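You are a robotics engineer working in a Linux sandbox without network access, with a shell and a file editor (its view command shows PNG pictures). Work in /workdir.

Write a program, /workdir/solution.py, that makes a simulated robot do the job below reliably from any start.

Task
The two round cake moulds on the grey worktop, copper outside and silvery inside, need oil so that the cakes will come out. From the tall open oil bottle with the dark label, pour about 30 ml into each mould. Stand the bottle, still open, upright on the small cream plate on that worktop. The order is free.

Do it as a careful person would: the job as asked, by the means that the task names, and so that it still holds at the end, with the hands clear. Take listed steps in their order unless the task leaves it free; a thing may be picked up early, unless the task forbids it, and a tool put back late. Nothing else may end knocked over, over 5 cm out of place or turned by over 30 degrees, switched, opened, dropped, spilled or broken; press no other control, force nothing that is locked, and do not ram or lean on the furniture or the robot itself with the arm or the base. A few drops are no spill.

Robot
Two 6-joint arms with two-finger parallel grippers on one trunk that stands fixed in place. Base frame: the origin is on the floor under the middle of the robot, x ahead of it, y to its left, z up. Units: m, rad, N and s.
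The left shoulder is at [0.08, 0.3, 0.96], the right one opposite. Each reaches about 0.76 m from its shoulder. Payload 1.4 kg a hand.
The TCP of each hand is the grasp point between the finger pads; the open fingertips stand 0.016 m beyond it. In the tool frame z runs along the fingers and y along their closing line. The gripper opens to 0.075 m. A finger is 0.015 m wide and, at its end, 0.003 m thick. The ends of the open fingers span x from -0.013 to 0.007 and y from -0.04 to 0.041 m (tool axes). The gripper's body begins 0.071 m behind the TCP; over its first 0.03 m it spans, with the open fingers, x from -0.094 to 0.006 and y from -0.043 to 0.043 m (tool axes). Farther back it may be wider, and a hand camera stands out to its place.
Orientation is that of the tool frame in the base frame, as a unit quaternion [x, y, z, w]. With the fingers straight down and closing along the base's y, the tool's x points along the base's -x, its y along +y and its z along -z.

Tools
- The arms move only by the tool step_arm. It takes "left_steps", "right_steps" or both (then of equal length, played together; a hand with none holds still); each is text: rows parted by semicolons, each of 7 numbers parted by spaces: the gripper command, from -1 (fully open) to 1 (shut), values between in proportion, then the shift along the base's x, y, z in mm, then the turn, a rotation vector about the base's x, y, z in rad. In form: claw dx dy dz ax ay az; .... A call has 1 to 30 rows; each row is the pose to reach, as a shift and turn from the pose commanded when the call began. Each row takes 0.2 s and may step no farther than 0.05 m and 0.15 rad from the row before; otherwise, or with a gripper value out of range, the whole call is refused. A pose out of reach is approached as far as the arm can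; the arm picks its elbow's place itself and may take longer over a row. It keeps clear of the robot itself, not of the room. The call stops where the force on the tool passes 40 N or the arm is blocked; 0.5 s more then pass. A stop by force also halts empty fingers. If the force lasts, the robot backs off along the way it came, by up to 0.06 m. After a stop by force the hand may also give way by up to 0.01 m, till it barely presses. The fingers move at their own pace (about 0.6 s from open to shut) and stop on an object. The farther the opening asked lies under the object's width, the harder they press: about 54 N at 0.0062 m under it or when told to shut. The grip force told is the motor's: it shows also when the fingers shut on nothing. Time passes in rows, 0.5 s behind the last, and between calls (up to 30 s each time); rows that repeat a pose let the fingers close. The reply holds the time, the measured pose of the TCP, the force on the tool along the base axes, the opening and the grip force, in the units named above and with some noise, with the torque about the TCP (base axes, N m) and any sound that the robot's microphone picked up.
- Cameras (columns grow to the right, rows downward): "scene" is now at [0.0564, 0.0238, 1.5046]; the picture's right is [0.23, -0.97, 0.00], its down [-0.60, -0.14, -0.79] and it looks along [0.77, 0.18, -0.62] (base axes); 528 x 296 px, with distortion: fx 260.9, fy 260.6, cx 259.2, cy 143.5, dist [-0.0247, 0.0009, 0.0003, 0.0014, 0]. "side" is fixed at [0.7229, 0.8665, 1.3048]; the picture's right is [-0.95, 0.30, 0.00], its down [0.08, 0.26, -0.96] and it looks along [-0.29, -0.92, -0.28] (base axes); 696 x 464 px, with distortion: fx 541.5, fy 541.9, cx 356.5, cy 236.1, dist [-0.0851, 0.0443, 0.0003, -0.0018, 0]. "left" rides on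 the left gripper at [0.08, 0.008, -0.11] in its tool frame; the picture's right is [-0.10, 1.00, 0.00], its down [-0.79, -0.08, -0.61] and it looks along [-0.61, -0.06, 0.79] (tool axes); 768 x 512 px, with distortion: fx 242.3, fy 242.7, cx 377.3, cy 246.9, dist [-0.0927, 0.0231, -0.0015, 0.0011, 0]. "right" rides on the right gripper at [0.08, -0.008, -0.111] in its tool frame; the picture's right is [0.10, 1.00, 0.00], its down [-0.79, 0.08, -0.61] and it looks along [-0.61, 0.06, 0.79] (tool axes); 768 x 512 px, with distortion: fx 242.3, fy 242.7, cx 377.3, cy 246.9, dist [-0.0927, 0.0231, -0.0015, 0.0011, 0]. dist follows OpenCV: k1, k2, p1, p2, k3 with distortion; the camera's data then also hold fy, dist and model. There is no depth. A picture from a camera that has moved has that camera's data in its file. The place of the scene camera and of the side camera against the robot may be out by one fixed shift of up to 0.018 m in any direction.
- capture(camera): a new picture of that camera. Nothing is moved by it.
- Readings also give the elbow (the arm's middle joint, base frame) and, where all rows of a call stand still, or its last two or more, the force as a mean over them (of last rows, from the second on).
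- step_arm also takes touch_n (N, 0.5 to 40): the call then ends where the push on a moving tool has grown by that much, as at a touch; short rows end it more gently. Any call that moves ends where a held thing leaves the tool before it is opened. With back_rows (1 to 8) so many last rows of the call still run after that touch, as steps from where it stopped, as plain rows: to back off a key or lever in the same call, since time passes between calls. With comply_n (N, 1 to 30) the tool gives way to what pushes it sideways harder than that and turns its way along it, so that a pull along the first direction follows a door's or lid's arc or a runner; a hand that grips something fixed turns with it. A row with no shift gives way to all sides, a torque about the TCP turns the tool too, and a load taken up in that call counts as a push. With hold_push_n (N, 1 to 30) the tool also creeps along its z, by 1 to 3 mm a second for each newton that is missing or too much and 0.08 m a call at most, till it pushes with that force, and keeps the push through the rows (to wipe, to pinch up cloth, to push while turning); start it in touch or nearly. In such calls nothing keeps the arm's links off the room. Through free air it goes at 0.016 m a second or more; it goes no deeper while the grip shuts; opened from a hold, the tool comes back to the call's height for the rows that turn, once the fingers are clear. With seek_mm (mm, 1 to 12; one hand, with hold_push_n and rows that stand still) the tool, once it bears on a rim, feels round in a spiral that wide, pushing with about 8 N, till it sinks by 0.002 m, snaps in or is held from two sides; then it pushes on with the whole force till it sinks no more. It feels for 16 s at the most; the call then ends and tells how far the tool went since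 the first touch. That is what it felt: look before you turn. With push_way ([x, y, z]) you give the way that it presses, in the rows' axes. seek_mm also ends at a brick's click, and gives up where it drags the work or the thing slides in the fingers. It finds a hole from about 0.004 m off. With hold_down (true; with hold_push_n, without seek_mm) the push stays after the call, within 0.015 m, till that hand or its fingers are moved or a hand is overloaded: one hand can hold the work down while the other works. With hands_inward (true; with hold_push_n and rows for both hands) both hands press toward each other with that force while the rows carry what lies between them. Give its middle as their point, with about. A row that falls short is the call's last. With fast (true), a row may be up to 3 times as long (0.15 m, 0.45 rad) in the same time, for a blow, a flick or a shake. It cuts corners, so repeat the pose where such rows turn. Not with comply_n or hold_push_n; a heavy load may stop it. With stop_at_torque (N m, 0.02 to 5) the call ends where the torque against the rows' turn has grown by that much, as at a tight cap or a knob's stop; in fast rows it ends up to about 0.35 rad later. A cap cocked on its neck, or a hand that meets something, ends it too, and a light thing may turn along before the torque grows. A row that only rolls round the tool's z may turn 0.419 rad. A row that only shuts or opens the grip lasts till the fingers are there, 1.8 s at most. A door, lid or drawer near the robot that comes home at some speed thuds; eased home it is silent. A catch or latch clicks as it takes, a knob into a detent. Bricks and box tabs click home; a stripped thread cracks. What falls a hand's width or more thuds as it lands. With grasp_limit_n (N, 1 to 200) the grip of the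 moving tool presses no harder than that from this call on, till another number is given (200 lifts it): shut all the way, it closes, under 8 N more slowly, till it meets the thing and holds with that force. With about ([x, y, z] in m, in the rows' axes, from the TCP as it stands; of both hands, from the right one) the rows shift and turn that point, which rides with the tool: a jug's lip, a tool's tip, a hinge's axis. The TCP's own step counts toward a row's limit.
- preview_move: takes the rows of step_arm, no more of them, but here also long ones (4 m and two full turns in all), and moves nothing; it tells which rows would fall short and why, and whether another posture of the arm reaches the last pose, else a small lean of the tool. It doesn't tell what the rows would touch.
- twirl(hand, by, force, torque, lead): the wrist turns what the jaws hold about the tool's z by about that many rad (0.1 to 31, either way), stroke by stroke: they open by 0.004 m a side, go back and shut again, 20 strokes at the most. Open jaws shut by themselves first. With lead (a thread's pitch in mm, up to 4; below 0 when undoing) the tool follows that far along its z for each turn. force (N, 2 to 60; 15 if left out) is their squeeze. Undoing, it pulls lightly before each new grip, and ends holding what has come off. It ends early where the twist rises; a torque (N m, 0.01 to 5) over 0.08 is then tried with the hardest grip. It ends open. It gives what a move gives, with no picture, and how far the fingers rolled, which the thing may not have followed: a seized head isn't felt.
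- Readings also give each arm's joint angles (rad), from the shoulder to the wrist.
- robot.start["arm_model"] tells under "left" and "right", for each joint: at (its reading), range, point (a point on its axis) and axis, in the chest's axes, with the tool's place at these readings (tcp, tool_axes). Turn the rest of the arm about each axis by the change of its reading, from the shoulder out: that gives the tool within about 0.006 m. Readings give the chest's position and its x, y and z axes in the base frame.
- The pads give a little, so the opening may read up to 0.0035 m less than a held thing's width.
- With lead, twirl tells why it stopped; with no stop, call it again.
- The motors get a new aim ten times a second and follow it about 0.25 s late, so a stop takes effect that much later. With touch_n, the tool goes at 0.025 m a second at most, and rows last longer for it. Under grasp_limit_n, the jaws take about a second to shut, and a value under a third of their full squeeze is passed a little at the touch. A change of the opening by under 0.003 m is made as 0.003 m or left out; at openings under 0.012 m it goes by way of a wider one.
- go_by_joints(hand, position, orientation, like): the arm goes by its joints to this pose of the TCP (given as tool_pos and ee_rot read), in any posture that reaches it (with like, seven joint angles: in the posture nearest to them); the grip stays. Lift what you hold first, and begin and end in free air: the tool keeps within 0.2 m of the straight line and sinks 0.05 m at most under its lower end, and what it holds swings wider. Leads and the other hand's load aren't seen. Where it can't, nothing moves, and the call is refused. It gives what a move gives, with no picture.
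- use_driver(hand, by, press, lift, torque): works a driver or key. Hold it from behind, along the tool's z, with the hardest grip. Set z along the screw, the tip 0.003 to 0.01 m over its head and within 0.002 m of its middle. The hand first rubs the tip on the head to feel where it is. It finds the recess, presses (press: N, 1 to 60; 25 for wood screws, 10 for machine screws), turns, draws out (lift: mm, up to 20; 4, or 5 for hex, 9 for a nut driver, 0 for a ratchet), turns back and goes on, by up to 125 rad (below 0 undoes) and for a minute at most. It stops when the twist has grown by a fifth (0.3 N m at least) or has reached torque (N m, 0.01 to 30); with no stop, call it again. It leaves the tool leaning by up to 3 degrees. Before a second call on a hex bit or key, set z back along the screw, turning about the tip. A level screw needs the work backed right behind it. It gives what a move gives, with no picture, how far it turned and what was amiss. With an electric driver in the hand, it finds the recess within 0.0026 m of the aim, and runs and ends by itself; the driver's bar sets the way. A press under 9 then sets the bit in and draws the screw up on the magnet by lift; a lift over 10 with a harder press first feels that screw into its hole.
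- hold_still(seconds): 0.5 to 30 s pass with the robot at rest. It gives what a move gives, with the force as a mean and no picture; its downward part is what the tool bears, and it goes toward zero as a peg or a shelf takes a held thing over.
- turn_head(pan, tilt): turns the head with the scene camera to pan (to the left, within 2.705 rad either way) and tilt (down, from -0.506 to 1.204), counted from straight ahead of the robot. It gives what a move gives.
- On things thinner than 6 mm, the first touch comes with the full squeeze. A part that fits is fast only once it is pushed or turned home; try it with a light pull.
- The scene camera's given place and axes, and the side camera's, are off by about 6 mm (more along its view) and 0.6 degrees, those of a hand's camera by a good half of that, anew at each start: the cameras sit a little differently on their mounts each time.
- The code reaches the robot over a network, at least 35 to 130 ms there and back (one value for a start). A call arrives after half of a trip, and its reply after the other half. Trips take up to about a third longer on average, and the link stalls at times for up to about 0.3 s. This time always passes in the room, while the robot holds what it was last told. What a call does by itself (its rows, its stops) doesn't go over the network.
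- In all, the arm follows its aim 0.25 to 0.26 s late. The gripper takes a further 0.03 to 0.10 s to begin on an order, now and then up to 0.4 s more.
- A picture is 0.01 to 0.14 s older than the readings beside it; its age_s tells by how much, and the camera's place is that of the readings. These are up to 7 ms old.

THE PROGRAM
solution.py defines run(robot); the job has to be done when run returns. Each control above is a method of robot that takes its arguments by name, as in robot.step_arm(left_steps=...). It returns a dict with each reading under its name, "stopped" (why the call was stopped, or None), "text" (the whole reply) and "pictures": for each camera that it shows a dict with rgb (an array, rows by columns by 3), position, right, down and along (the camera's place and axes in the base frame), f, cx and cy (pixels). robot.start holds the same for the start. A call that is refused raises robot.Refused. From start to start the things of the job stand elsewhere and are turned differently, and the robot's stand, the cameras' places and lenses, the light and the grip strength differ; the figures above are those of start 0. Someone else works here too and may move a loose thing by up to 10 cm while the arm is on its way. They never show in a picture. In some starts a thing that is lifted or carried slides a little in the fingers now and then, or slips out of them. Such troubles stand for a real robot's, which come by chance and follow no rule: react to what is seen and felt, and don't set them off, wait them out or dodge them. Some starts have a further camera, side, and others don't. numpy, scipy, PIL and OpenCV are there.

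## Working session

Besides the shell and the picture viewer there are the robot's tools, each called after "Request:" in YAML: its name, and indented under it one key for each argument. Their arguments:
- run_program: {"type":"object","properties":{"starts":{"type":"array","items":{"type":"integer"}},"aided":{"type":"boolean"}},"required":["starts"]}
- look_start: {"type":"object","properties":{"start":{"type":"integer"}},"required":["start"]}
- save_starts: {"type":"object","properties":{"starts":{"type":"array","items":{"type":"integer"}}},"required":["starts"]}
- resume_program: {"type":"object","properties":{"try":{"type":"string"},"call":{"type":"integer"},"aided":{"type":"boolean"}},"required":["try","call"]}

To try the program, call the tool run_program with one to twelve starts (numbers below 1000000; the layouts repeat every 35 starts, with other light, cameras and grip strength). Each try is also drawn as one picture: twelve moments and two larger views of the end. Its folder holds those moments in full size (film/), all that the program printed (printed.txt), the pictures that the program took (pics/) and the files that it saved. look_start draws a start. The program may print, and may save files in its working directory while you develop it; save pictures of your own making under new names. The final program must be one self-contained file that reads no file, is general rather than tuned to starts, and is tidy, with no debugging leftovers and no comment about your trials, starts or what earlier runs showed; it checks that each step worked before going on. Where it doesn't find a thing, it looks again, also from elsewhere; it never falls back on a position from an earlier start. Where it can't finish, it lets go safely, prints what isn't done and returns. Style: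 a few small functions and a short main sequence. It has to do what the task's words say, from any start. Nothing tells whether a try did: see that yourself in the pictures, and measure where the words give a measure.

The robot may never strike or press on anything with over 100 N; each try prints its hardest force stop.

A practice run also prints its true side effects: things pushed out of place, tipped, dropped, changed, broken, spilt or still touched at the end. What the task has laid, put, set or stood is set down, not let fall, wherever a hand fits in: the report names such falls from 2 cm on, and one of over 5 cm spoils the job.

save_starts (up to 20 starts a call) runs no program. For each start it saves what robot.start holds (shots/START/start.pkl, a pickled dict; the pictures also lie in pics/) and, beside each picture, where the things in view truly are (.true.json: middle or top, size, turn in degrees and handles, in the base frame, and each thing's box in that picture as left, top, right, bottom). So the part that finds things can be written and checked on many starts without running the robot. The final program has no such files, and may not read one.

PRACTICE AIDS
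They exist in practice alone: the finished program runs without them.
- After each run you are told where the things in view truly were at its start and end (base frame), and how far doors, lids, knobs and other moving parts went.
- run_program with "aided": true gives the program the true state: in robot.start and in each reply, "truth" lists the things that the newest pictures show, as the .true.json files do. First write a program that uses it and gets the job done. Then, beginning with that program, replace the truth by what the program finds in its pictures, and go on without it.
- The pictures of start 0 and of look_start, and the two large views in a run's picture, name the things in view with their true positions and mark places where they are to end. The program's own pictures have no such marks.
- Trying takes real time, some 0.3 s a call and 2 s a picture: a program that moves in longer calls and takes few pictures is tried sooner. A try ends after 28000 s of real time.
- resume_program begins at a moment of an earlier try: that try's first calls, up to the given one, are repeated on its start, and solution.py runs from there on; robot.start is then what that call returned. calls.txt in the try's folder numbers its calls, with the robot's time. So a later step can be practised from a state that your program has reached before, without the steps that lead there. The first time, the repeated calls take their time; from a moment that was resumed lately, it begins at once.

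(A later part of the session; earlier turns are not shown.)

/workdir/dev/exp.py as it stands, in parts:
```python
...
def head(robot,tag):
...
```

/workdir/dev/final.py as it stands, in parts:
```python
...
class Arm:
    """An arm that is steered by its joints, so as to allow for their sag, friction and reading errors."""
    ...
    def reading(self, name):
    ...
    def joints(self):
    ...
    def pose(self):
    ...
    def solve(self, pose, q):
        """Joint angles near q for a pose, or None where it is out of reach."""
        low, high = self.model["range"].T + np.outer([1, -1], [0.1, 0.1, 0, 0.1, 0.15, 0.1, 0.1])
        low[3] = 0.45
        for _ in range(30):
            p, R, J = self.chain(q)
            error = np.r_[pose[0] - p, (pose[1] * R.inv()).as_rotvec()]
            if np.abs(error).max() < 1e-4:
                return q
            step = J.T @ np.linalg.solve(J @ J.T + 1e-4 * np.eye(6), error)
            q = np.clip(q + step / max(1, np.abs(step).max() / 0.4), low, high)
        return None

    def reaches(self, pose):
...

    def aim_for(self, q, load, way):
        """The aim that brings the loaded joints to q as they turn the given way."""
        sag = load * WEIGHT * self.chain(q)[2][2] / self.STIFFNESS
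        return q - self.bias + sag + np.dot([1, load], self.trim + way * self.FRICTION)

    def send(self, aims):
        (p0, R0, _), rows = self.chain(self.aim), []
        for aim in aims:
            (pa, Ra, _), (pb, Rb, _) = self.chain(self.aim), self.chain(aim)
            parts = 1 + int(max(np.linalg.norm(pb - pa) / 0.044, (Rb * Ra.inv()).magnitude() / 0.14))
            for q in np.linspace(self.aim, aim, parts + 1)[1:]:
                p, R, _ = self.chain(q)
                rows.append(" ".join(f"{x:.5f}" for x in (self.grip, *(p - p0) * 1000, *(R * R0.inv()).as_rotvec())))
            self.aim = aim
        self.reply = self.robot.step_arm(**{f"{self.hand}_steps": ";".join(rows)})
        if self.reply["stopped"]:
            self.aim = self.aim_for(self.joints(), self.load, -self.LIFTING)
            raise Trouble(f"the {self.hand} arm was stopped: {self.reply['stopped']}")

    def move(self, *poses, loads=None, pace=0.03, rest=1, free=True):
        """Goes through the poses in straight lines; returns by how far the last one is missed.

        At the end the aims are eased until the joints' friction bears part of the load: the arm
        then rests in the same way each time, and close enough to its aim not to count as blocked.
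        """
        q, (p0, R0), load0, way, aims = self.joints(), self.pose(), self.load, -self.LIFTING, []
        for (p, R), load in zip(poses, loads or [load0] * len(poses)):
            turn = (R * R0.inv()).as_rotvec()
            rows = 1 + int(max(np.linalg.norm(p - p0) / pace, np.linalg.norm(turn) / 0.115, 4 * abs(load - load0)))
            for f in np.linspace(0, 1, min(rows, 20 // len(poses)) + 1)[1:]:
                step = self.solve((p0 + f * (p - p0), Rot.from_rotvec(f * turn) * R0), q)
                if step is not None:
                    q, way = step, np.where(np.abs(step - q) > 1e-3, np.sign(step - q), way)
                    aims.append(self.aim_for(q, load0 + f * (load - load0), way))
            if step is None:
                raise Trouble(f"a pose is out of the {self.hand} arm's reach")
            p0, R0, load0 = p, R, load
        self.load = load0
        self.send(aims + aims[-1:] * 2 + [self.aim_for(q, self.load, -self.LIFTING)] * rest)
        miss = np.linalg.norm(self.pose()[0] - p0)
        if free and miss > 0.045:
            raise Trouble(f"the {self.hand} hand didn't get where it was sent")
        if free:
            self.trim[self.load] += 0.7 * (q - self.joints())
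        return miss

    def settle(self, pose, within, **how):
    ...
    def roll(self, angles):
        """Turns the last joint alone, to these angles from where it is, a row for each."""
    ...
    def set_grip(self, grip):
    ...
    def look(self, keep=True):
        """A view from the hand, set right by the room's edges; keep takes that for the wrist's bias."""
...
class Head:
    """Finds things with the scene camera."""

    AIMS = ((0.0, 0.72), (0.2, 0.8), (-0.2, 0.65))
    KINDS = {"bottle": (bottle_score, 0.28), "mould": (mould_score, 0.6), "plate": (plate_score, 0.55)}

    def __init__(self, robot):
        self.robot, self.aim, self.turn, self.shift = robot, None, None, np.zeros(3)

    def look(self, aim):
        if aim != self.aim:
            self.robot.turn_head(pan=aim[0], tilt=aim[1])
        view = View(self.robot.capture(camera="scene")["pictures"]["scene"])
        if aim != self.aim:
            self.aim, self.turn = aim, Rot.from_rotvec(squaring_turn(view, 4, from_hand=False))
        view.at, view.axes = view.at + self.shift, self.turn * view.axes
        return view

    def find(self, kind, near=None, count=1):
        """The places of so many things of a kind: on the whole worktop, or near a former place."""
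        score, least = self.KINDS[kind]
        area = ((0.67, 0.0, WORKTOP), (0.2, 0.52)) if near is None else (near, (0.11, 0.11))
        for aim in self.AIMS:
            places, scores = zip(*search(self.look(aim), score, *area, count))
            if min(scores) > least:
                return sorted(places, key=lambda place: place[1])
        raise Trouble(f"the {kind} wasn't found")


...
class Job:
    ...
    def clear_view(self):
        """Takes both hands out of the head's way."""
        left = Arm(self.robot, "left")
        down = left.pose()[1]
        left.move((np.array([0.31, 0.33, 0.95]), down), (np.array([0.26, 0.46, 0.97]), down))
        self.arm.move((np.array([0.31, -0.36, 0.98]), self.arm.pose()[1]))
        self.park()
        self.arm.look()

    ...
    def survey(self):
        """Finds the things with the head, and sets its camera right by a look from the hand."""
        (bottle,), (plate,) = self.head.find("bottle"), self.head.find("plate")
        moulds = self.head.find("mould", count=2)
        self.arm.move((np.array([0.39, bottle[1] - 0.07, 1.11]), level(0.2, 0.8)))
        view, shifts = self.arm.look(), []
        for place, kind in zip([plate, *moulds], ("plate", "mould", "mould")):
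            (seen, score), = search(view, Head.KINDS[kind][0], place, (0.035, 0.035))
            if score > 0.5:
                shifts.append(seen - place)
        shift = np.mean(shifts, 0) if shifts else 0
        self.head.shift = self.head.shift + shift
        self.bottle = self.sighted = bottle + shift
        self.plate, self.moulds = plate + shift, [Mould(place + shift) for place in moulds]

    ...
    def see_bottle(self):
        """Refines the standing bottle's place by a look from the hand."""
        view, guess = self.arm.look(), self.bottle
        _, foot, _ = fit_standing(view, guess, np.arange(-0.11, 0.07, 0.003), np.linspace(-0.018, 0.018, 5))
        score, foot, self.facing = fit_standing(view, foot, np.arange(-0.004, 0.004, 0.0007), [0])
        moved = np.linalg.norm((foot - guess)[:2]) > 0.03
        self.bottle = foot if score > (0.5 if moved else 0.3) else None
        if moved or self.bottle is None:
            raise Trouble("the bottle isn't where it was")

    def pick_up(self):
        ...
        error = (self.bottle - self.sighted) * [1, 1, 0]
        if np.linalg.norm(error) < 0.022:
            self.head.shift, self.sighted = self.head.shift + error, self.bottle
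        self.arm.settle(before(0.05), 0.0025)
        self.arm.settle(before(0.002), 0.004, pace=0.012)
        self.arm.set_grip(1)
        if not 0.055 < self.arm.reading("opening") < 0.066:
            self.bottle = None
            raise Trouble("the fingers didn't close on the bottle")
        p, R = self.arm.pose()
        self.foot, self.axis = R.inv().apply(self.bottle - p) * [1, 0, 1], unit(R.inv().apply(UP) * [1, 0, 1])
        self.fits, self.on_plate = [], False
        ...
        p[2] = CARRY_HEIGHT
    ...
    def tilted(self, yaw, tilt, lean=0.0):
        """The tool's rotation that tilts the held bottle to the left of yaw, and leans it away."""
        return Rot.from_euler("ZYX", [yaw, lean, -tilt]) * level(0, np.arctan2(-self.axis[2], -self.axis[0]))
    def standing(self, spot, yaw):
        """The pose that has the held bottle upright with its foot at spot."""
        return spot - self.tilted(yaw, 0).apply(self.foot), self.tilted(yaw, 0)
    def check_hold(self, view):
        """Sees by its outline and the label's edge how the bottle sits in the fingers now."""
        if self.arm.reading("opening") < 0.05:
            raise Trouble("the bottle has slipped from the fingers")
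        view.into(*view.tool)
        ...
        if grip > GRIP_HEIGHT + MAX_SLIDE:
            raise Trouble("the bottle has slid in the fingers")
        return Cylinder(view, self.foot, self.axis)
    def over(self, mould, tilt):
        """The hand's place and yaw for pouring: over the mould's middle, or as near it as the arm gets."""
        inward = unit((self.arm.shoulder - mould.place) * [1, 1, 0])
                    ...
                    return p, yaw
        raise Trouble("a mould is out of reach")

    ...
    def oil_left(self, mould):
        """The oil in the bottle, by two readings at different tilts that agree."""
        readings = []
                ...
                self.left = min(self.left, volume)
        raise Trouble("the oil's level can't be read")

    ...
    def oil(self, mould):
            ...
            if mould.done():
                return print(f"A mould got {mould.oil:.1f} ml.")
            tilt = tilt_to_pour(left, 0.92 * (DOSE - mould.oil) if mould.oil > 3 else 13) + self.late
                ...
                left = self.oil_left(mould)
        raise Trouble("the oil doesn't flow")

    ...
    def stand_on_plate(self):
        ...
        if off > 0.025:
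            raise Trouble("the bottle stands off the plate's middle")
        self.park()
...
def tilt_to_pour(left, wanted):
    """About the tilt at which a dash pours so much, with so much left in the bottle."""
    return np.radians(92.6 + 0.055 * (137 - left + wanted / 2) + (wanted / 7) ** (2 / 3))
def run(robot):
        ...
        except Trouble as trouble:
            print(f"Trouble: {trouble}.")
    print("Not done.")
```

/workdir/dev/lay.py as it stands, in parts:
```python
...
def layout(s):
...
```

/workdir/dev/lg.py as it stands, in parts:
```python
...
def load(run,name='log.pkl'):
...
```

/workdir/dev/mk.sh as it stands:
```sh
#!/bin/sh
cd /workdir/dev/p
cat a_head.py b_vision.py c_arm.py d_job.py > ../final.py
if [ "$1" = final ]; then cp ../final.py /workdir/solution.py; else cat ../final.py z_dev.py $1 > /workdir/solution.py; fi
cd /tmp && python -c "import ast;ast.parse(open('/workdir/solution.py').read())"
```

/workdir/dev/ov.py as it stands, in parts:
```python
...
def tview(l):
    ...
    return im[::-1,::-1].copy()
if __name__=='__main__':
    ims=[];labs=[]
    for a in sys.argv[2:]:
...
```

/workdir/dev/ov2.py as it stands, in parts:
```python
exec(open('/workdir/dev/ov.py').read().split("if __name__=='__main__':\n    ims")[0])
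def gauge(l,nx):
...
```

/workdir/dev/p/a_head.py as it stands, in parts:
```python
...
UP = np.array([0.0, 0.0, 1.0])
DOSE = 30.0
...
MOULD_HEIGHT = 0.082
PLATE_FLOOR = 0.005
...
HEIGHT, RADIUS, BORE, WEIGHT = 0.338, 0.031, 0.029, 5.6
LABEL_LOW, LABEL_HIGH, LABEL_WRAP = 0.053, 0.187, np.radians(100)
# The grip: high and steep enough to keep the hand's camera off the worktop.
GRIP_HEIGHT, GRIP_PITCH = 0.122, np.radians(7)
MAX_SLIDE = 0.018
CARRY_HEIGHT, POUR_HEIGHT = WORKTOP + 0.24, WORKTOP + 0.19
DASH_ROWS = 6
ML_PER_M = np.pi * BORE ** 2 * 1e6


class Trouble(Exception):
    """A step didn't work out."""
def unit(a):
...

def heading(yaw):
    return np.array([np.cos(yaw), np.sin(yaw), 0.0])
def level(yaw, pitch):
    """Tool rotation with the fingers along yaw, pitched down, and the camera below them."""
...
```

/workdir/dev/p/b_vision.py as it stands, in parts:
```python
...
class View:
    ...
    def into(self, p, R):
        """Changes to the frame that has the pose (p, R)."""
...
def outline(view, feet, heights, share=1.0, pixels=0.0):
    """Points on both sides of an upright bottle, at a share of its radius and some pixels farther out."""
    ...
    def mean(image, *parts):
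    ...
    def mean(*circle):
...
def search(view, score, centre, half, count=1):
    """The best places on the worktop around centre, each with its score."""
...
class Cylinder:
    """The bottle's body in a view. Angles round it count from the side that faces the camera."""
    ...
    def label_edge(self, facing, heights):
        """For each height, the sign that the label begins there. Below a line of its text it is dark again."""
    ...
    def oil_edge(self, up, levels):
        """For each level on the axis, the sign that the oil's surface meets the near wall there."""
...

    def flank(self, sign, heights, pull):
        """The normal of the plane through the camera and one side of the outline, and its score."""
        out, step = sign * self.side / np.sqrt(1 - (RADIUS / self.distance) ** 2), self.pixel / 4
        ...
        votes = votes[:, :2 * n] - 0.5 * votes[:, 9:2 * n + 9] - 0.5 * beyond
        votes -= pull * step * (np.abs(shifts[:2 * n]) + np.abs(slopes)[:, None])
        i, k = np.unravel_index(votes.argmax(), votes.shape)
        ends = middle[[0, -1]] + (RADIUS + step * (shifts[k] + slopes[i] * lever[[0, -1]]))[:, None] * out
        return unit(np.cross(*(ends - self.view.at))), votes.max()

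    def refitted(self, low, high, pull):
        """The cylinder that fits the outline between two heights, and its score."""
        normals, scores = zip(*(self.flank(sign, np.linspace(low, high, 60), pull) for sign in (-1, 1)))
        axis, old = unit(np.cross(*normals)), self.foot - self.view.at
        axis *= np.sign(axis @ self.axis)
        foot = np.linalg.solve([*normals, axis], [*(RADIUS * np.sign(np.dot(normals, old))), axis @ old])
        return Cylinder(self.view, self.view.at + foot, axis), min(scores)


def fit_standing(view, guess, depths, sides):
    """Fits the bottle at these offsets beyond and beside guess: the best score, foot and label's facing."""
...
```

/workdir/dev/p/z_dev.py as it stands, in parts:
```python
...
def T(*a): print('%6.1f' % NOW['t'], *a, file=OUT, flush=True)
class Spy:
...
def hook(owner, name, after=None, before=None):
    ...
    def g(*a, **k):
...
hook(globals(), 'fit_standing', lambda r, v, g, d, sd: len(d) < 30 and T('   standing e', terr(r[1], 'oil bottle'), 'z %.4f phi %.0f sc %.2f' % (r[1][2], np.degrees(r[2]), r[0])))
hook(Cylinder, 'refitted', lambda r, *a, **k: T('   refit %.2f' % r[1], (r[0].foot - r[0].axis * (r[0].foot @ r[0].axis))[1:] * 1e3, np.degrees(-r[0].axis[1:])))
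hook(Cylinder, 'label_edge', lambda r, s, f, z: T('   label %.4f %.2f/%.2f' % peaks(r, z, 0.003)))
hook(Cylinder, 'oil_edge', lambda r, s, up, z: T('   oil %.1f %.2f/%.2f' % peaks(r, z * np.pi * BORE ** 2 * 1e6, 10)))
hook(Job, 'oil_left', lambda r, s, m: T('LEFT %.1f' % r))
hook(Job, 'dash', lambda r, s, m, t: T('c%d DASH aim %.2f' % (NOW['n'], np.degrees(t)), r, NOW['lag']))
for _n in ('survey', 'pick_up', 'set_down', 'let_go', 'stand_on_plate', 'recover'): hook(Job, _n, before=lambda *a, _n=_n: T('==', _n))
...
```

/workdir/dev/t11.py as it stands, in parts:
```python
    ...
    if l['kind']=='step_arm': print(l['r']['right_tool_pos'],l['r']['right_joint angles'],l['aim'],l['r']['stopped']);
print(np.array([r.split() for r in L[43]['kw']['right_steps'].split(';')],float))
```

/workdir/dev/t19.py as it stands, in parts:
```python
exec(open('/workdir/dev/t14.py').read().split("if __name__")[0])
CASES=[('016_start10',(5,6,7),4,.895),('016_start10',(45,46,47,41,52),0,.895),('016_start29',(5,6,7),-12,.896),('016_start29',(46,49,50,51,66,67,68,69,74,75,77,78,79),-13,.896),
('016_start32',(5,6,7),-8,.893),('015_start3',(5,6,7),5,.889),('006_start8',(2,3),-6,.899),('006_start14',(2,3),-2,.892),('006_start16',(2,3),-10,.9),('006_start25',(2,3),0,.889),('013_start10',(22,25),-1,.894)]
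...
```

View /workdir/dev/m1.png

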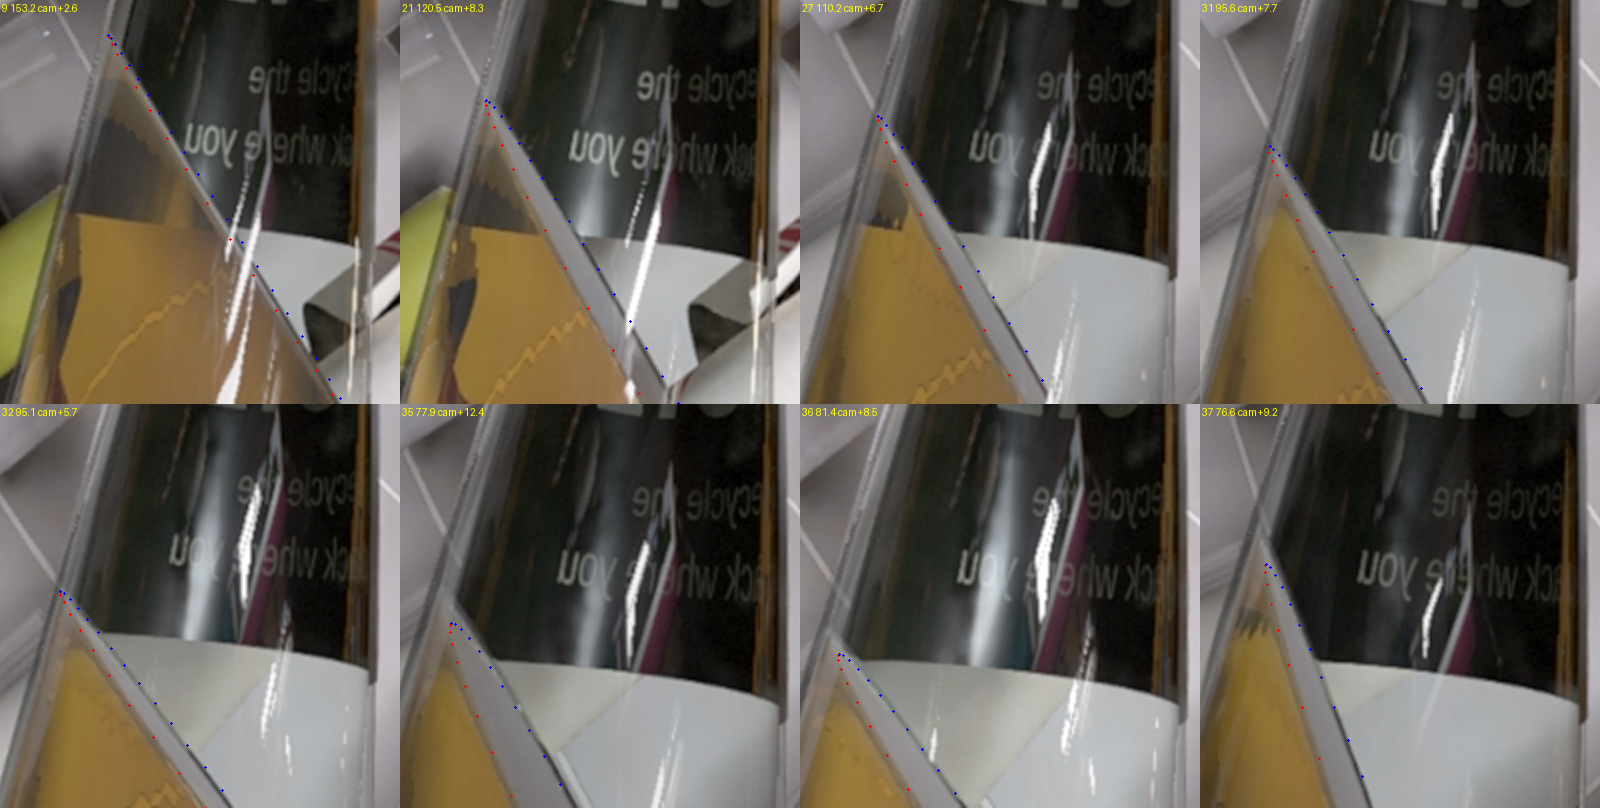

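```bash
cd /workdir; cat > dev/t23.py <<'EOF'
exec(open('/workdir/dev/ov.py').read().split("if __name__=='__main__':\n    ims")[0])
def replay(run,show=False,wins=(1,3,7)):
    L=load(run);res={w:[] for w in wins};fits=[];state=0;k=-1;raw=[]
    for l in L:
        if l['kind']=='step_arm':
            rows=l['kw'].get('right_steps','').split(';')
            if len(rows)==6 and len(set(rows))==1: fits=[]
            if len(rows) in (14,7,8,15) and len(set(rows))<=4 and len(set(rows[1:-2]))==1 and rows[0][0]=='1': state+=1
        if l['kind']=='pic': k+=1
        if 'foot' not in l: continue
        v=tview(l);grip=-l['foot']@l['axis']
        if grip<0.115: grip=0.131
        f,sc=Cylinder(v,l['foot']-l['axis']*(grip+l['foot']@l['axis']),l['axis']).refitted(grip-0.09,grip-0.008,pull=20)
        fits.append([f.foot-f.axis*(f.foot@f.axis),f.axis]);up=Rot.from_quat(l['tool'][1]).inv().apply(UP)
        raw.append('%d:%.1f,%.1f,%.1f'%(k,*((fits[-1][0]-0.07*f.axis)[1:]*1e3),np.degrees(-f.axis[2])))
        if not 25<np.degrees(np.arccos(up@f.axis))<60: continue
        for w in wins:
            mid,axis=np.median(fits[-w:],0);axis=unit(axis);g=GRIP_HEIGHT+np.arange(-0.007,0.03,0.00005)
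            e=Cylinder(v,mid,axis).label_edge(l['facing'],LABEL_LOW-g);c=Cylinder(v,mid-g[e.argmax()]*axis,axis)
            lv=np.arange(0.01,0.1,0.0001);res[w].append((state,lv[c.oil_edge(up,lv).argmax()]*ML_PER_M))
    if show: print(' '.join(raw))
    for w in wins:
        r=np.array(res[w]);d=np.concatenate([r[r[:,0]==s,1]-np.median(r[r[:,0]==s,1]) for s in set(r[:,0])])
        print(run,w,'rms %.2f'%np.sqrt((d**2).mean()),' | '.join(' '.join('%.1f'%x for x in r[r[:,0]==s,1]) for s in sorted(set(r[:,0]))))
if __name__=='__main__':
    for run in sys.argv[1:]: replay(run,run=='016_start10')
EOF
python dev/t23.py 016_start10 016_start29 015_start10 015_start3
```

```text
8:-0.1,5.8,10.4 9:0.3,3.7,8.5 10:0.4,3.1,8.4 11:0.6,1.3,7.9 13:0.8,1.7,8.3 14:0.5,1.2,7.4 15:0.5,1.7,7.2 17:0.5,1.7,8.6 18:0.3,1.6,8.6 19:0.9,1.6,7.3 21:0.7,-0.5,7.9 22:0.7,-0.8,8.3 23:0.8,-0.7,7.9 24:0.6,-0.6,8.2 25:0.6,-1.0,6.8 27:0.7,-0.7,7.9 28:0.6,-1.1,7.9 29:0.8,-0.8,7.2 31:0.8,-0.4,7.9 32:0.8,-0.7,7.9 33:0.5,-0.8,7.5 35:0.7,-10.0,6.1 36:0.2,-9.6,6.4 37:0.9,-10.0,6.0 48:1.4,2.5,7.8
016_start10 1 rms 0.47 153.0 150.9 | 146.1 145.3 | 131.0 129.7 | 121.8 121.8 122.1 121.8 | 110.2 110.2 | 95.9 95.6 | 87.7 88.2 87.7
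016_start10 3 rms 2.44 153.2 150.6 | 145.6 145.6 | 130.0 129.7 | 120.7 121.3 122.1 122.1 | 110.2 109.9 | 95.9 95.4 | 77.9 88.2 87.7
016_start10 7 rms 1.13 153.2 150.6 | 145.1 145.3 | 130.5 130.0 | 120.5 119.7 120.2 121.8 | 110.2 110.2 | 95.6 95.1 | 77.9 81.4 76.1
016_start29 1 rms 0.64 163.8 162.5 163.8 163.0 165.4 | 161.2 161.2 | 153.5 152.7 | 135.8 136.1 135.3 135.5 137.1 136.9 | 136.9 136.1 | 137.4 136.3 136.9 135.8 | 130.5 129.7 | 107.5 107.5
016_start29 3 rms 0.70 164.3 162.2 164.1 163.3 165.4 | 161.2 161.2 | 153.8 153.8 | 135.8 136.3 135.8 135.0 136.3 137.7 | 136.9 136.3 | 137.7 136.9 136.9 135.8 | 130.5 130.0 | 107.8 108.9
016_start29 7 rms 0.70 164.3 162.2 163.5 163.3 165.1 | 161.4 160.9 | 153.2 153.5 | 135.5 136.1 136.1 135.3 135.0 136.3 | 136.6 136.3 | 139.0 137.7 136.9 135.8 | 130.5 130.0 | 107.3 108.1
015_start10 1 rms 1.53 149.5 150.3 150.6 | 125.2 125.5 | 118.6 118.4 | 90.1 90.6 | 87.7 88.8 | 79.5 82.7 | 66.3 71.9 65.8
015_start10 3 rms 1.50 149.5 150.3 150.1 | 123.9 125.5 | 118.6 118.4 | 90.4 89.8 | 88.5 88.5 | 77.9 81.4 | 65.5 71.6 66.3
015_start10 7 rms 1.48 149.5 150.3 150.1 | 123.4 124.7 | 118.1 117.8 | 89.6 89.6 | 88.8 87.2 | 77.7 80.1 | 63.4 70.0 64.7
015_start3 1 rms 1.29 119.4 122.9 123.4 | 103.3 102.0 | 95.1 94.3 | 75.0
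015_start3 3 rms 0.66 119.4 120.7 121.8 | 103.8 103.0 | 95.1 94.3 | 74.5
015_start3 7 rms 0.66 119.4 120.7 121.8 | 103.3 102.2 | 94.6 94.3 | 74.5
```

```bash
cd /workdir/dev/p; python - <<'EOF'
def rep(a,b,n=1):
    global s
    assert s.count(a)>=1,a
    s=s.replace(a,b,n)
s=open('a_head.py').read()
rep('''GRIP_HEIGHT, GRIP_PITCH = 0.122, np.radians(7)
MAX_SLIDE = 0.018
''','''GRIP_HEIGHT, GRIP_DEPTH, GRIP_PITCH = 0.122, 0.003, np.radians(7)
MAX_SLIDE = 0.018
''')
rep("DASH_ROWS = 6\n","DASH_ROWS = 6\nATTEMPTS = 10\n")
open('a_head.py','w').write(s)

s=open('b_vision.py').read()
rep("def flank(self, sign, heights, pull):\n        \"\"\"The normal of the plane through the camera and one side of the outline, and its score.\"\"\"","def flank(self, sign, heights):\n        \"\"\"The normal of the plane through the camera and one side of the outline.\"\"\"")
rep("votes -= pull * step","votes -= 20 * step")
rep("return unit(np.cross(*(ends - self.view.at))), votes.max()","return unit(np.cross(*(ends - self.view.at)))")
rep('''    def refitted(self, low, high, pull):
        """The cylinder that fits the outline between two heights, and its score."""
        normals, scores = zip(*(self.flank(sign, np.linspace(low, high, 60), pull) for sign in (-1, 1)))
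''','''    def refitted(self, low, high):
        """The axis that fits the outline between two heights: its point nearest the origin, and its direction."""
        normals = [self.flank(sign, np.linspace(low, high, 60)) for sign in (-1, 1)]
''')
rep('''        foot = np.linalg.solve([*normals, axis], [*(RADIUS * np.sign(np.dot(normals, old))), axis @ old])
        return Cylinder(self.view, self.view.at + foot, axis), min(scores)
''','''        offsets = [*(RADIUS * np.sign(np.dot(normals, old))), -axis @ self.view.at]
        return self.view.at + np.linalg.solve([*normals, axis], offsets), axis
''')
open('b_vision.py','w').write(s)

s=open('c_arm.py').read()
rep('''    def aim_for(self''','''    def within_reach(self, p, R):
        """The pose, drawn in toward the shoulder as far as it takes to reach it."""
        inward = unit((self.shoulder - p) * [1, 1, 0])
        pull = next((d for d in np.arange(0, 0.25, 0.01) if self.reaches((p + (d - 0.005) * inward, R))), 0)
        return p + pull * inward, R

    def aim_for(self''')
rep('''            self.aim = self.aim_for(self.joints(), self.load, -self.LIFTING)
''','''            self.aim = self.reading("joint angles")
''')
rep('''        if free and miss > 0.045:
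            raise''','''        if free and miss > 0.045:
            self.aim = self.aim if self.load else self.reading("joint angles")
            raise''')
a=s.index('    AIMS =')
s=s[:a]+'''    AIMS = ((0.0, 0.72), (0.2, 0.8), (-0.2, 0.65))
    # For each kind: its score, and the least that counts on the whole worktop and near a former place.
    KINDS = {"bottle": (bottle_score, 0.28, 0.28), "mould": (mould_score, 0.6, 0.45), "plate": (plate_score, 0.55, 0.4)}

'''+s[s.index('    def __init__(self, robot):\n        self.robot, self.aim, self.turn'):]
rep('''        score, least = self.KINDS[kind]
''','''        score, least = self.KINDS[kind][0], self.KINDS[kind][1 if near is None else 2]
''')
open('c_arm.py','w').write(s)

s=open('z_dev.py').read()
rep("hook(Cylinder, 'refitted', lambda r, *a, **k: T('   refit %.2f' % r[1], (r[0].foot - r[0].axis * (r[0].foot @ r[0].axis))[1:] * 1e3, np.degrees(-r[0].axis[1:])))\n","")
rep("lambda r, s, m, t: T('c%d DASH aim %.2f' % (NOW['n'], np.degrees(t)), r, NOW['lag'])","lambda r, s, m, t: T('c%d DASH aim %.2f late %.2f' % (NOW['n'], np.degrees(t), np.degrees(s.late)), NOW['lag'])")
open('z_dev.py','w').write(s)
EOF
cat > d_job.py <<'EOF'
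# ---------------------------------------------------------------- the job

def tilt_to_pour(left, wanted):
    """About the tilt at which a dash pours so much, with so much left in the bottle."""
    return np.radians(101.8 - 0.06 * left + wanted / 6.2)


class Mould:
    def __init__(self, place):
        self.place, self.oil, self.visits = place, 0.0, 0

    def done(self):
        return self.oil > DOSE - 2


class Job:
    def __init__(self, robot):
        self.robot, self.arm, self.head = robot, Arm(robot, "right"), Head(robot)
        self.moulds, self.plate, self.on_plate = [], None, False
        self.bottle = None            # where the bottle stands or last stood; None if it is lost
        self.sighted = None           # where the head has seen it
        self.facing = 0.0             # which way its label faces
        self.foot = self.axis = None  # the held bottle, in the tool frame
        self.left = 135.0             # the oil in it, as last seen
        self.unmeasured = None        # the last dash, until it is booked: mould, tilt and the oil before
        self.late = 0.0               # how much more tilt than expected the oil needs

    # Finding things

    def park(self):
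        self.arm.move((np.array([0.33, -0.4, 1.1]), level(0.4, 0.35)))

    def clear_view(self):
        """Takes both hands out of the head's way."""
        left = Arm(self.robot, "left")
        down = left.pose()[1]
        left.move((np.array([0.31, 0.33, 0.95]), down), (np.array([0.26, 0.46, 0.97]), down))
        self.arm.move((np.array([0.31, -0.36, 0.98]), self.arm.pose()[1]))
        self.park()
        self.arm.look()

    def survey(self):
        """Finds the things with the head, and sets its camera right by a look from the hand."""
        self.park()
        (bottle,), (plate,) = self.head.find("bottle"), self.head.find("plate")
        moulds = self.head.find("mould", count=2)
        self.arm.move((np.array([0.39, bottle[1] - 0.07, 1.11]), level(0.2, 0.8)))
        view, shifts = self.arm.look(), []
        for place, score in zip([plate, *moulds], (plate_score, mould_score, mould_score)):
            (seen, fit), = search(view, score, place, (0.035, 0.035))
            if fit > 0.5:
                shifts.append(seen - place)
        shift = np.mean(shifts, 0) if shifts else 0
        self.head.shift = self.head.shift + shift
        self.bottle = self.sighted = bottle + shift
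        self.plate, self.moulds = plate + shift, [Mould(place + shift) for place in moulds]

    def see_bottle(self):
        """Refines the standing bottle's place by a look from the hand."""
        view, guess = self.arm.look(), self.bottle
        _, foot, _ = fit_standing(view, guess, np.arange(-0.11, 0.07, 0.003), np.linspace(-0.018, 0.018, 5))
        score, foot, self.facing = fit_standing(view, foot, np.arange(-0.004, 0.004, 0.0007), [0])
        moved = apart(foot, guess) > 0.03
        self.bottle = foot if score > (0.45 if moved else 0.2) else None
        if moved or self.bottle is None:
            raise Trouble("the bottle isn't where it was")

    # Holding the bottle

    def approach_yaw(self, spot):
        """A handy direction to come from, within reach, that keeps the hand's camera clear of the moulds."""
        def cost(yaw):
            track = spot - np.outer(np.linspace(0.08, 0.32, 9), heading(yaw))
            gap = min(np.linalg.norm(track - mould.place, axis=1).min() for mould in self.moulds)
            near = self.arm.reaches((spot + 0.025 * heading(yaw) + GRIP_HEIGHT * UP, level(yaw, GRIP_PITCH)))
            return abs(yaw - 0.6 * np.arctan2(away[1], away[0])) + 30 * max(0, 0.135 - gap) + 0.4 * (not near)

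        away = spot - self.arm.shoulder
        return min(np.arange(-0.6, 1.0, 0.05), key=cost)

    def grasp(self):
        """Closes in on the bottle, looking again at each step, and shuts the fingers on it."""
        if self.bottle is None:
            self.park()
            self.bottle = self.sighted = self.head.find("bottle")[0]
        yaw = self.approach_yaw(self.bottle)

        def before(gap, lift=0.0):
            return self.bottle - gap * heading(yaw) + (GRIP_HEIGHT + lift) * UP, level(yaw, GRIP_PITCH)

        for gap, lift in ((0.21, 0.02), (0.13, 0.01), (0.06, 0.003)):
            self.arm.settle(before(gap, lift), 0.008)
            self.see_bottle()
        self.arm.settle(before(0.05), 0.0025)
        self.arm.settle(before(-GRIP_DEPTH), 0.004, pace=0.012)
        self.arm.set_grip(1)
        if not 0.055 < self.arm.reading("opening") < 0.066:
            self.bottle = None
            raise Trouble("the fingers didn't close on the bottle")

    def pick_up(self):
        """Lifts the bottle straight up and draws it back. Where it sits in the hand sets the head right."""
        self.grasp()
        p, R = self.arm.pose()
        self.foot, self.axis = R.inv().apply(self.bottle - p) * [1, 0, 1], unit(R.inv().apply(UP) * [1, 0, 1])
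        self.on_plate = False
        rise = [self.arm.within_reach(np.r_[p[:2], z], R) for z in (p[2] + 0.03, p[2] + 0.075, CARRY_HEIGHT)]
        back = rise[-1][0] - 0.09 * R.apply([0, 0, 1]) * [1, 1, 0], R
        self.arm.move((p, R), *rise, back, loads=[1] * 5, pace=0.01)
        self.check_hold(self.arm.look())
        stood = p + R.apply(self.foot + 0.07 * self.axis)
        if apart(stood, self.sighted) < 0.025:
            self.head.shift = self.head.shift + (stood - self.sighted) * [1, 1, 0]
            self.sighted = stood

    def holding(self):
        return self.foot is not None and self.arm.reading("opening") > 0.05

    def check_hold(self, view):
        """Sees by its outline and the label's edge how the bottle sits in the fingers now."""
        if not self.holding():
            raise Trouble("the bottle has slipped from the fingers")
        view.into(*view.tool)
        grip = -self.foot @ self.axis
        middle, self.axis = Cylinder(view, self.foot, self.axis).refitted(grip - 0.09, grip - 0.008)
        grips = np.arange(max(GRIP_HEIGHT - 0.007, grip - 0.012), GRIP_HEIGHT + 0.03, 0.00005)
        edge = Cylinder(view, middle, self.axis).label_edge(self.facing, LABEL_LOW - grips)
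        grip = grips[edge.argmax()] if edge.max() > 0.22 else LABEL_HIGH + 0.01
        self.foot = middle - grip * self.axis
        if grip > GRIP_HEIGHT + MAX_SLIDE or not -0.025 < middle[2] < 0.009:
            raise Trouble("the bottle has slid in the fingers")
        return Cylinder(view, self.foot, self.axis)

    def tilt(self):
        return np.arccos(self.arm.pose()[1].apply(self.axis * [1, 0, 1])[2])

    def tilted(self, yaw, tilt, lean=0.0):
        """The tool's rotation that tilts the held bottle to the left of yaw, and leans it away."""
        return Rot.from_euler("ZYX", [yaw, lean, -tilt]) * level(0, np.arctan2(-self.axis[2], -self.axis[0]))

    def standing(self, spot, yaw):
        """The pose that has the held bottle upright with its foot at spot."""
        return spot - self.tilted(yaw, 0).apply(self.foot), self.tilted(yaw, 0)

    # Pouring

    def over(self, mould, tilt):
        """The hand's place and yaw for pouring: over the mould's middle, or as near it as the arm gets."""
        inward = unit((self.arm.shoulder - mould.place) * [1, 1, 0])
        for short, yaw in product(np.arange(0, 0.056, 0.005), (-0.15, 0.0)):
            R = self.tilted(yaw, tilt)
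            p = np.r_[(mould.place + short * inward - R.apply(self.foot + HEIGHT * self.axis))[:2], POUR_HEIGHT]
            if self.arm.reaches((p, R)):
                return p, yaw
        raise Trouble("a mould is out of reach")

    def read_level(self, mould, tilt):
        """One reading of the oil in the bottle, with the camera about as high as the level last seen."""
        below = -self.foot @ self.axis - 0.063 - self.left / ML_PER_M
        p, yaw = self.over(mould, np.pi / 2)
        R = self.tilted(yaw, tilt, np.clip(-below * np.cos(tilt) / 0.11 - 0.04, -0.3, 0))
        p = np.r_[p[:2] + 0.015 * unit((self.arm.shoulder - p)[:2]), CARRY_HEIGHT]
        self.arm.move(self.arm.within_reach(p, R), rest=4)
        view, levels = self.arm.look(keep=False), np.arange(0.01, 0.1, 0.0001)
        edge = self.check_hold(view).oil_edge(view.tool[1].inv().apply(UP), levels)
        return levels[edge.argmax()] * ML_PER_M if edge.max() > 0.06 else None

    def oil_left(self, mould):
        """The oil in the bottle, by two readings at different tilts that agree."""
        readings = []
        for tilt in np.radians([48, 40, 55, 33, 44]):
            volume = self.read_level(mould, tilt)
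            if volume is None or self.unmeasured and not -5 < self.unmeasured[2] - volume < 45:
                continue
            for other in readings:
                if abs(other - volume) < 3:
                    return (other + volume) / 2
            readings.append(volume)
            self.left = min(self.left, volume)
        raise Trouble("the oil's level can't be read")

    def measure(self, mould):
        """Reads the bottle, books what the last dash has poured and learns from that."""
        self.left = self.oil_left(mould)
        if self.unmeasured:
            (served, tilt, before), self.unmeasured = self.unmeasured, None
            served.oil += before - self.left
            self.late = tilt - tilt_to_pour(before, max(before - self.left, 0))

    def aim_at(self, mould, tilt):
        """Holds the bottle's mouth over the mould, and follows if the head finds the mould elsewhere."""
        for _ in range(4):
            p, yaw = self.over(mould, tilt)
            self.arm.move((p, self.tilted(yaw, tilt)))
            self.check_hold(self.arm.look())
            p, yaw = self.over(mould, tilt)
            self.arm.settle((p, self.tilted(yaw, tilt)), 0.006)
            former, (mould.place,) = mould.place, self.head.find("mould", mould.place)
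            if apart(mould.place, former) < 0.012:
                return
        raise Trouble("a mould's place stays unsure")

    def dash(self, mould, tilt):
        """Tips the bottle over the mould for a moment."""
        self.aim_at(mould, min(tilt - np.radians(7), tilt_to_pour(self.left, -25) + self.late))
        self.arm.roll([self.tilt() - tilt + np.radians(5)] * 3)
        self.unmeasured, self.left = (mould, tilt, self.left), self.left - 10
        self.arm.roll([self.tilt() - tilt] * DASH_ROWS + [np.radians(5)])

    def oil(self, mould):
        """Pours dash by dash until the mould has its dose."""
        mould.visits += 1
        for _ in range(8):
            self.measure(mould)
            if mould.done():
                return
            wanted = min(0.92 * (DOSE - mould.oil), 17 if mould.oil > 3 else 13)
            self.dash(mould, tilt_to_pour(self.left, wanted) + self.late)
        raise Trouble("the oil doesn't flow")

    # Putting the bottle down

    def carry_to(self, spot, yaw):
        """Brings the bottle upright above spot, with its foot higher than the moulds."""
        p, R = self.arm.pose()
        goal = self.arm.within_reach(*self.standing(spot + (MOULD_HEIGHT + 0.035) * UP, yaw))
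        self.arm.move(self.arm.within_reach(np.r_[p[:2], goal[0][2]], R), goal)

    def set_down(self, spot, yaw):
        """Lowers the bottle until it stands, and lets go."""
        self.arm.move(*(self.arm.within_reach(*self.standing(spot + z * UP, yaw)) for z in (0.1, 0.04)))
        self.arm.look()
        self.arm.settle(self.standing(spot + 0.025 * UP, yaw), 0.005)
        for z in np.arange(0.008, -0.09, -0.012):
            p, R = self.standing(spot + z * UP, yaw)
            self.arm.move((p, R), pace=0.012, free=False)
            if self.arm.pose()[0][2] > p[2] + 0.007:
                break
        p[2] = self.arm.pose()[0][2]
        self.arm.move((p, R), (p, R), loads=[0.5, 0], free=False)
        self.arm.look()
        self.bottle = spot
        self.let_go()

    def let_go(self):
        """Opens the hand and draws it straight back."""
        self.arm.set_grip(-1)
        self.foot = self.axis = None
        p, R = self.arm.pose()
        back = -unit(R.apply([0, 0, 1]) * [1, 1, 0]) * np.clip(p[0] - 0.34, 0, 0.15)
        self.arm.move((p + 0.4 * back, R), (p + back + 0.015 * UP, R), loads=[0, 0], pace=0.015, free=False)

    def stand_on_plate(self):
        """Finds the plate anew, stands the bottle on it and sees that it stands in the middle."""
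        yaw = self.approach_yaw(self.plate)
        self.carry_to(self.plate - 0.14 * heading(yaw + 0.9), yaw)
        (self.plate,) = self.head.find("plate", self.plate)
        self.set_down(self.plate + PLATE_FLOOR * UP, self.approach_yaw(self.plate))
        self.see_bottle()
        self.park()
        (self.plate,) = self.head.find("plate", self.plate)
        if apart(self.bottle, self.plate) > 0.03:
            raise Trouble("the bottle stands off the plate's middle")
        self.on_plate = True

    # The whole

    def recover(self):
        """Gets to where the bottle stands and the hand is empty, ready for a fresh grip."""
        if self.holding():
            self.stand_on_plate()
        elif self.plate is not None:
            self.let_go()

    def put_back(self):
        if self.holding():
            yaw = self.approach_yaw(self.bottle)
            self.carry_to(self.bottle, yaw)
            self.set_down(self.bottle, yaw)

    def work(self):
        if self.arm.mount is None:
            self.clear_view()
        if not self.moulds:
            self.survey()
        if self.undone():
            self.pick_up()
            for mould in sorted(self.moulds, key=lambda mould: mould.visits):
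                if not mould.done():
                    self.oil(mould)
            self.stand_on_plate()

    def undone(self):
        short = [f"a mould has only {mould.oil:.0f} ml" for mould in self.moulds if not mould.done()]
        return short + ["no oil is poured"] * (not self.moulds) + ["the bottle isn't on the plate"] * (not self.on_plate)


def succeeds(robot, *steps):
    try:
        for step in steps:
            step()
    except (Trouble, robot.Refused) as trouble:
        print(f"Trouble: {trouble}.")
        return False
    return True


def run(robot):
    job = Job(robot)
    if not any(succeeds(robot, job.recover, job.work) for _ in range(ATTEMPTS)):
        for step in (job.recover, job.put_back, job.park):
            succeeds(robot, step)
    if job.undone():
        print("Not done: " + "; ".join(job.undone()) + ".")
    else:
        print("Done. The moulds got " + " and ".join(f"{mould.oil:.1f}" for mould in job.moulds) + " ml.")
EOF
python - <<'EOF'
s=open('a_head.py').read()
s=s.replace('''def heading(yaw):''','''def apart(a, b):
    """The distance between two places as seen from above."""
    return np.linalg.norm((a - b)[:2])


def heading(yaw):''',1)
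open('a_head.py','w').write(s)
EOF
sh ../mk.sh; cd /workdir; cat > dev/t24.py <<'EOF'
import sys,pickle,time
sys.path.insert(0,'/workdir/dev')
from lay import layout
exec(open('/workdir/dev/final.py').read())
class Fake:
    def __init__(s,n): s.start=pickle.load(open(f'/workdir/shots/{n}/start.pkl','rb'))
for n in map(int,sys.argv[1:]):
    j=Job(Fake(n));lay=layout(n);g=lambda p:np.r_[p,.89];j.moulds=[Mould(g(m)) for m in lay['m']];b=g(lay['b'])
    def goto(pose):
        p0,R0=j.arm.pose();q=j.arm.joints();turn=(pose[1]*R0.inv()).as_rotvec()
        for f in np.linspace(0,1,12)[1:]:
            s=j.arm.solve((p0+f*(pose[0]-p0),Rot.from_rotvec(f*turn)*R0),q);q=q if s is None else s
        j.arm.bias=q-j.arm.reading('joint angles');return s is not None
    goto((np.array([0.31,-0.36,0.98]),j.arm.pose()[1]));goto((np.array([0.33,-0.4,1.1]),level(0.4,0.35)));goto((np.array([0.39,b[1]-0.07,1.11]),level(0.2,0.8)))
    t=time.process_time();yaw=j.approach_yaw(b);t=time.process_time()-t;R=level(yaw,GRIP_PITCH)
    goto((b-0.21*heading(yaw)+GRIP_HEIGHT*UP,R))
    spare=max([d for d in np.arange(-0.05,0.2,0.005) if j.arm.reaches((b+d*heading(yaw)+GRIP_HEIGHT*UP,R))])
    p=b+GRIP_HEIGHT*UP+GRIP_DEPTH*heading(yaw);goto((p,R))
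    pulls=[apart(j.arm.within_reach(np.r_[p[:2],z],R)[0],p) for z in (p[2]+.03,p[2]+.075,CARRY_HEIGHT)]
    j.foot,j.axis=R.inv().apply(b-p),R.inv().apply(UP);out=[]
    for m in j.moulds:
        p,y=j.over(m,np.radians(88));Rr=j.tilted(y,np.radians(88));goto((p,Rr));out.append('%.0f y%.2f'%(1e3*apart(p+Rr.apply(j.foot+HEIGHT*j.axis),m.place),y))
    print(n,'yaw %.2f spare %.0f'%(yaw,spare*1e3),'pull',*['%.0f'%(x*1e3) for x in pulls],'short',*out,'t%.1f'%t)
EOF
python dev/t24.py 0 3 5 7 8 11 13 19 20 26 32
```

```text
Traceback (most recent call last):
  File "<stdin>", line 47, in <module>
ValueError: substring not found
Traceback (most recent call last):
  File "/workdir/dev/t24.py", line 8, in <module>
    j=Job(Fake(n));lay=layout(n);g=lambda p:np.r_[p,.89];j.moulds=[Mould(g(m)) for m in lay['m']];b=g(lay['b'])
  File "<string>", line 493, in __init__
NameError: name 'Head' is not defined
```

```bash
cd /workdir/dev/p; python - <<'EOF'
def rep(a,b,n=1):
    global s
    assert s.count(a)>=1,a
    s=s.replace(a,b,n)
old=open('../p_015/d_job.py').read()
s=open('c_arm.py').read()+old[:old.index('# -----')]
rep('''    def aim_for(self''','''    def within_reach(self, p, R):
        """The pose, drawn in toward the shoulder as far as it takes to reach it."""
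        inward = unit((self.shoulder - p) * [1, 1, 0])
        pull = next((d for d in np.arange(0, 0.25, 0.01) if self.reaches((p + (d - 0.005) * inward, R))), 0)
        return p + pull * inward, R

    def aim_for(self''')
rep('''            self.aim = self.aim_for(self.joints(), self.load, -self.LIFTING)
''','''            self.aim = self.reading("joint angles")
''')
rep('''        if free and miss > 0.045:
            raise''','''        if free and miss > 0.045:
            self.aim = self.aim if self.load else self.reading("joint angles")
            raise''')
a=s.index('    AIMS =')
s=s[:a]+'''    AIMS = ((0.0, 0.72), (0.2, 0.8), (-0.2, 0.65))
    # For each kind: its score, and the least that counts on the whole worktop and near a former place.
    KINDS = {"bottle": (bottle_score, 0.28, 0.28), "mould": (mould_score, 0.6, 0.45), "plate": (plate_score, 0.55, 0.4)}

'''+s[s.index('    def __init__(self, robot):\n        self.robot, self.aim, self.turn'):]
rep('''        score, least = self.KINDS[kind]
''','''        score, least = self.KINDS[kind][0], self.KINDS[kind][1 if near is None else 2]
''')
open('c_arm.py','w').write(s)

s=open('z_dev.py').read()
rep("hook(Cylinder, 'refitted', lambda r, *a, **k: T('   refit %.2f' % r[1], (r[0].foot - r[0].axis * (r[0].foot @ r[0].axis))[1:] * 1e3, np.degrees(-r[0].axis[1:])))\n","")
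rep("lambda r, s, m, t: T('c%d DASH aim %.2f' % (NOW['n'], np.degrees(t)), r, NOW['lag'])","lambda r, s, m, t: T('c%d DASH aim %.2f late %.2f' % (NOW['n'], np.degrees(t), np.degrees(s.late)), NOW['lag'])")
open('z_dev.py','w').write(s)
EOF
sh ../mk.sh; cd /workdir; grep -n -B3 '^class Head' dev/final.py; python dev/t24.py 0 3 5 7 8 11 13 19 20 26 32
```

```text
480-        return view
481-
482-
483:class Head:
0 yaw 0.30 spare 70 pull 0 0 0 short 0 y-0.15 15 y0.00 t0.3
3 yaw 0.30 spare 100 pull 0 0 0 short 0 y-0.15 15 y0.00 t0.3
5 yaw 0.20 spare 60 pull 0 0 0 short 0 y-0.15 15 y-0.15 t0.3
7 yaw 0.20 spare 45 pull 0 0 10 short 0 y-0.15 15 y-0.15 t0.5
8 yaw 0.10 spare 40 pull 0 0 10 short 0 y-0.15 0 y-0.15 t0.5
11 yaw 0.15 spare 10 pull 10 30 50 short 0 y-0.15 15 y-0.15 t0.9
13 yaw 0.20 spare 75 pull 0 0 0 short 0 y-0.15 25 y-0.15 t0.3
19 yaw 0.20 spare 75 pull 0 0 0 short 0 y-0.15 0 y-0.15 t0.3
20 yaw 0.15 spare 75 pull 0 0 0 short 0 y-0.15 0 y-0.15 t0.2
26 yaw 0.25 spare 120 pull 0 0 0 short 0 y-0.15 0 y0.00 t0.2
32 yaw 0.25 spare 30 pull 0 0 30 short 0 y-0.15 50 y0.00 t0.5
```

```bash
cd /workdir; cat > dev/t25.py <<'EOF'
src=open('/workdir/dev/t24.py').read().split('    t=time')[0]
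exec(src)
print(j.arm.model['range'].round(2).tolist(), j.arm.model['point'].round(3).tolist())
for el in (0.45,0.3,0.1):
    exec(open('/workdir/dev/final.py').read().replace('low[3] = 0.45','low[3] = %f'%el));j.arm.__class__=Arm
    for pitch in (7,3):
        out=[]
        for yaw in (0,0.15,0.3,0.45):
            R=level(yaw,np.radians(pitch));goto((b-0.15*heading(yaw)+GRIP_HEIGHT*UP,R))
            out.append('%.0f'%(1e3*max([d for d in np.arange(-0.05,0.1,0.002) if j.arm.reaches((b+d*heading(yaw)+GRIP_HEIGHT*UP,R))])))
        print(el,pitch,out)
EOF
python dev/t25.py 11
```

```text
[[-2.58, 3.02], [-1.54, 2.06], [0.0, 0.0], [0.03, 3.05], [-1.54, 1.54], [0.03, 3.11], [-2.06, 2.06]] [[0.06, -0.3, -0.041], [0.08, -0.3, 0.0], [0.08, -0.3, 0.0], [0.199, -0.301, 0.236], [0.441, -0.302, 0.164], [0.48, -0.302, 0.09], [0.44, -0.302, 0.055]]
0.45 7 ['4', '10', '12', '8']
0.45 3 ['12', '18', '20', '18']
0.3 7 ['6', '12', '14', '12']
0.3 3 ['14', '20', '22', '20']
0.1 7 ['6', '12', '14', '12']
0.1 3 ['16', '22', '22', '20']
```

```bash
cd /workdir/dev/p; python - <<'EOF'
def rep(a,b,n=1):
    global s
    assert s.count(a)>=1,a
    s=s.replace(a,b,n)
s=open('d_job.py').read()
rep('''        self.arm.settle(before(-GRIP_DEPTH), 0.004, pace=0.012)
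''','''        gap = next((gap for gap in np.arange(-GRIP_DEPTH, 0.006, 0.002) if self.arm.reaches(before(gap - 0.002))), 0.006)
        self.arm.settle(before(gap), 0.004, pace=0.012)
''')
open('d_job.py','w').write(s)
s=open('c_arm.py').read()
rep("for d in np.arange(0, 0.25, 0.01) if self.reaches((p + (d - 0.005) * inward, R))","for d in np.arange(0, 0.2, 0.005) if self.reaches((p + (d - 0.003) * inward, R))")
open('c_arm.py','w').write(s)
EOF
sh ../mk.sh; cat > /workdir/dev/tg.sh <<'EOF'
#!/bin/sh
# compact trace
grep -v 'move [rl]' /workdir/runs/$1/trace.txt | cut -c1-130 | awk '/look pic/{L="p"$5;next} /label/{L=L" "$3;next} /hold grip/{L=L" g"$3" z"$5" p"$9; if(P)printf "%s; ",P; P=L;next} / oil [0-9]/{printf "%s oil %s %s; ",P,$3,$4;P="";next} /mould_score/{if(P)printf "%s; ",P;P="";sub(/.*mould_score [-0-9.]* [-0-9.]* /,"m ");printf "%s; ",$0;next} {if(P)printf "%s; ",P;P="";print}' | sed 's/  */ /g; s/_score//; s/search pic/s/; s/0\.\([0-9][0-9]\)\/0\./\1\//g'
EOF
```

```text
(no output)
```

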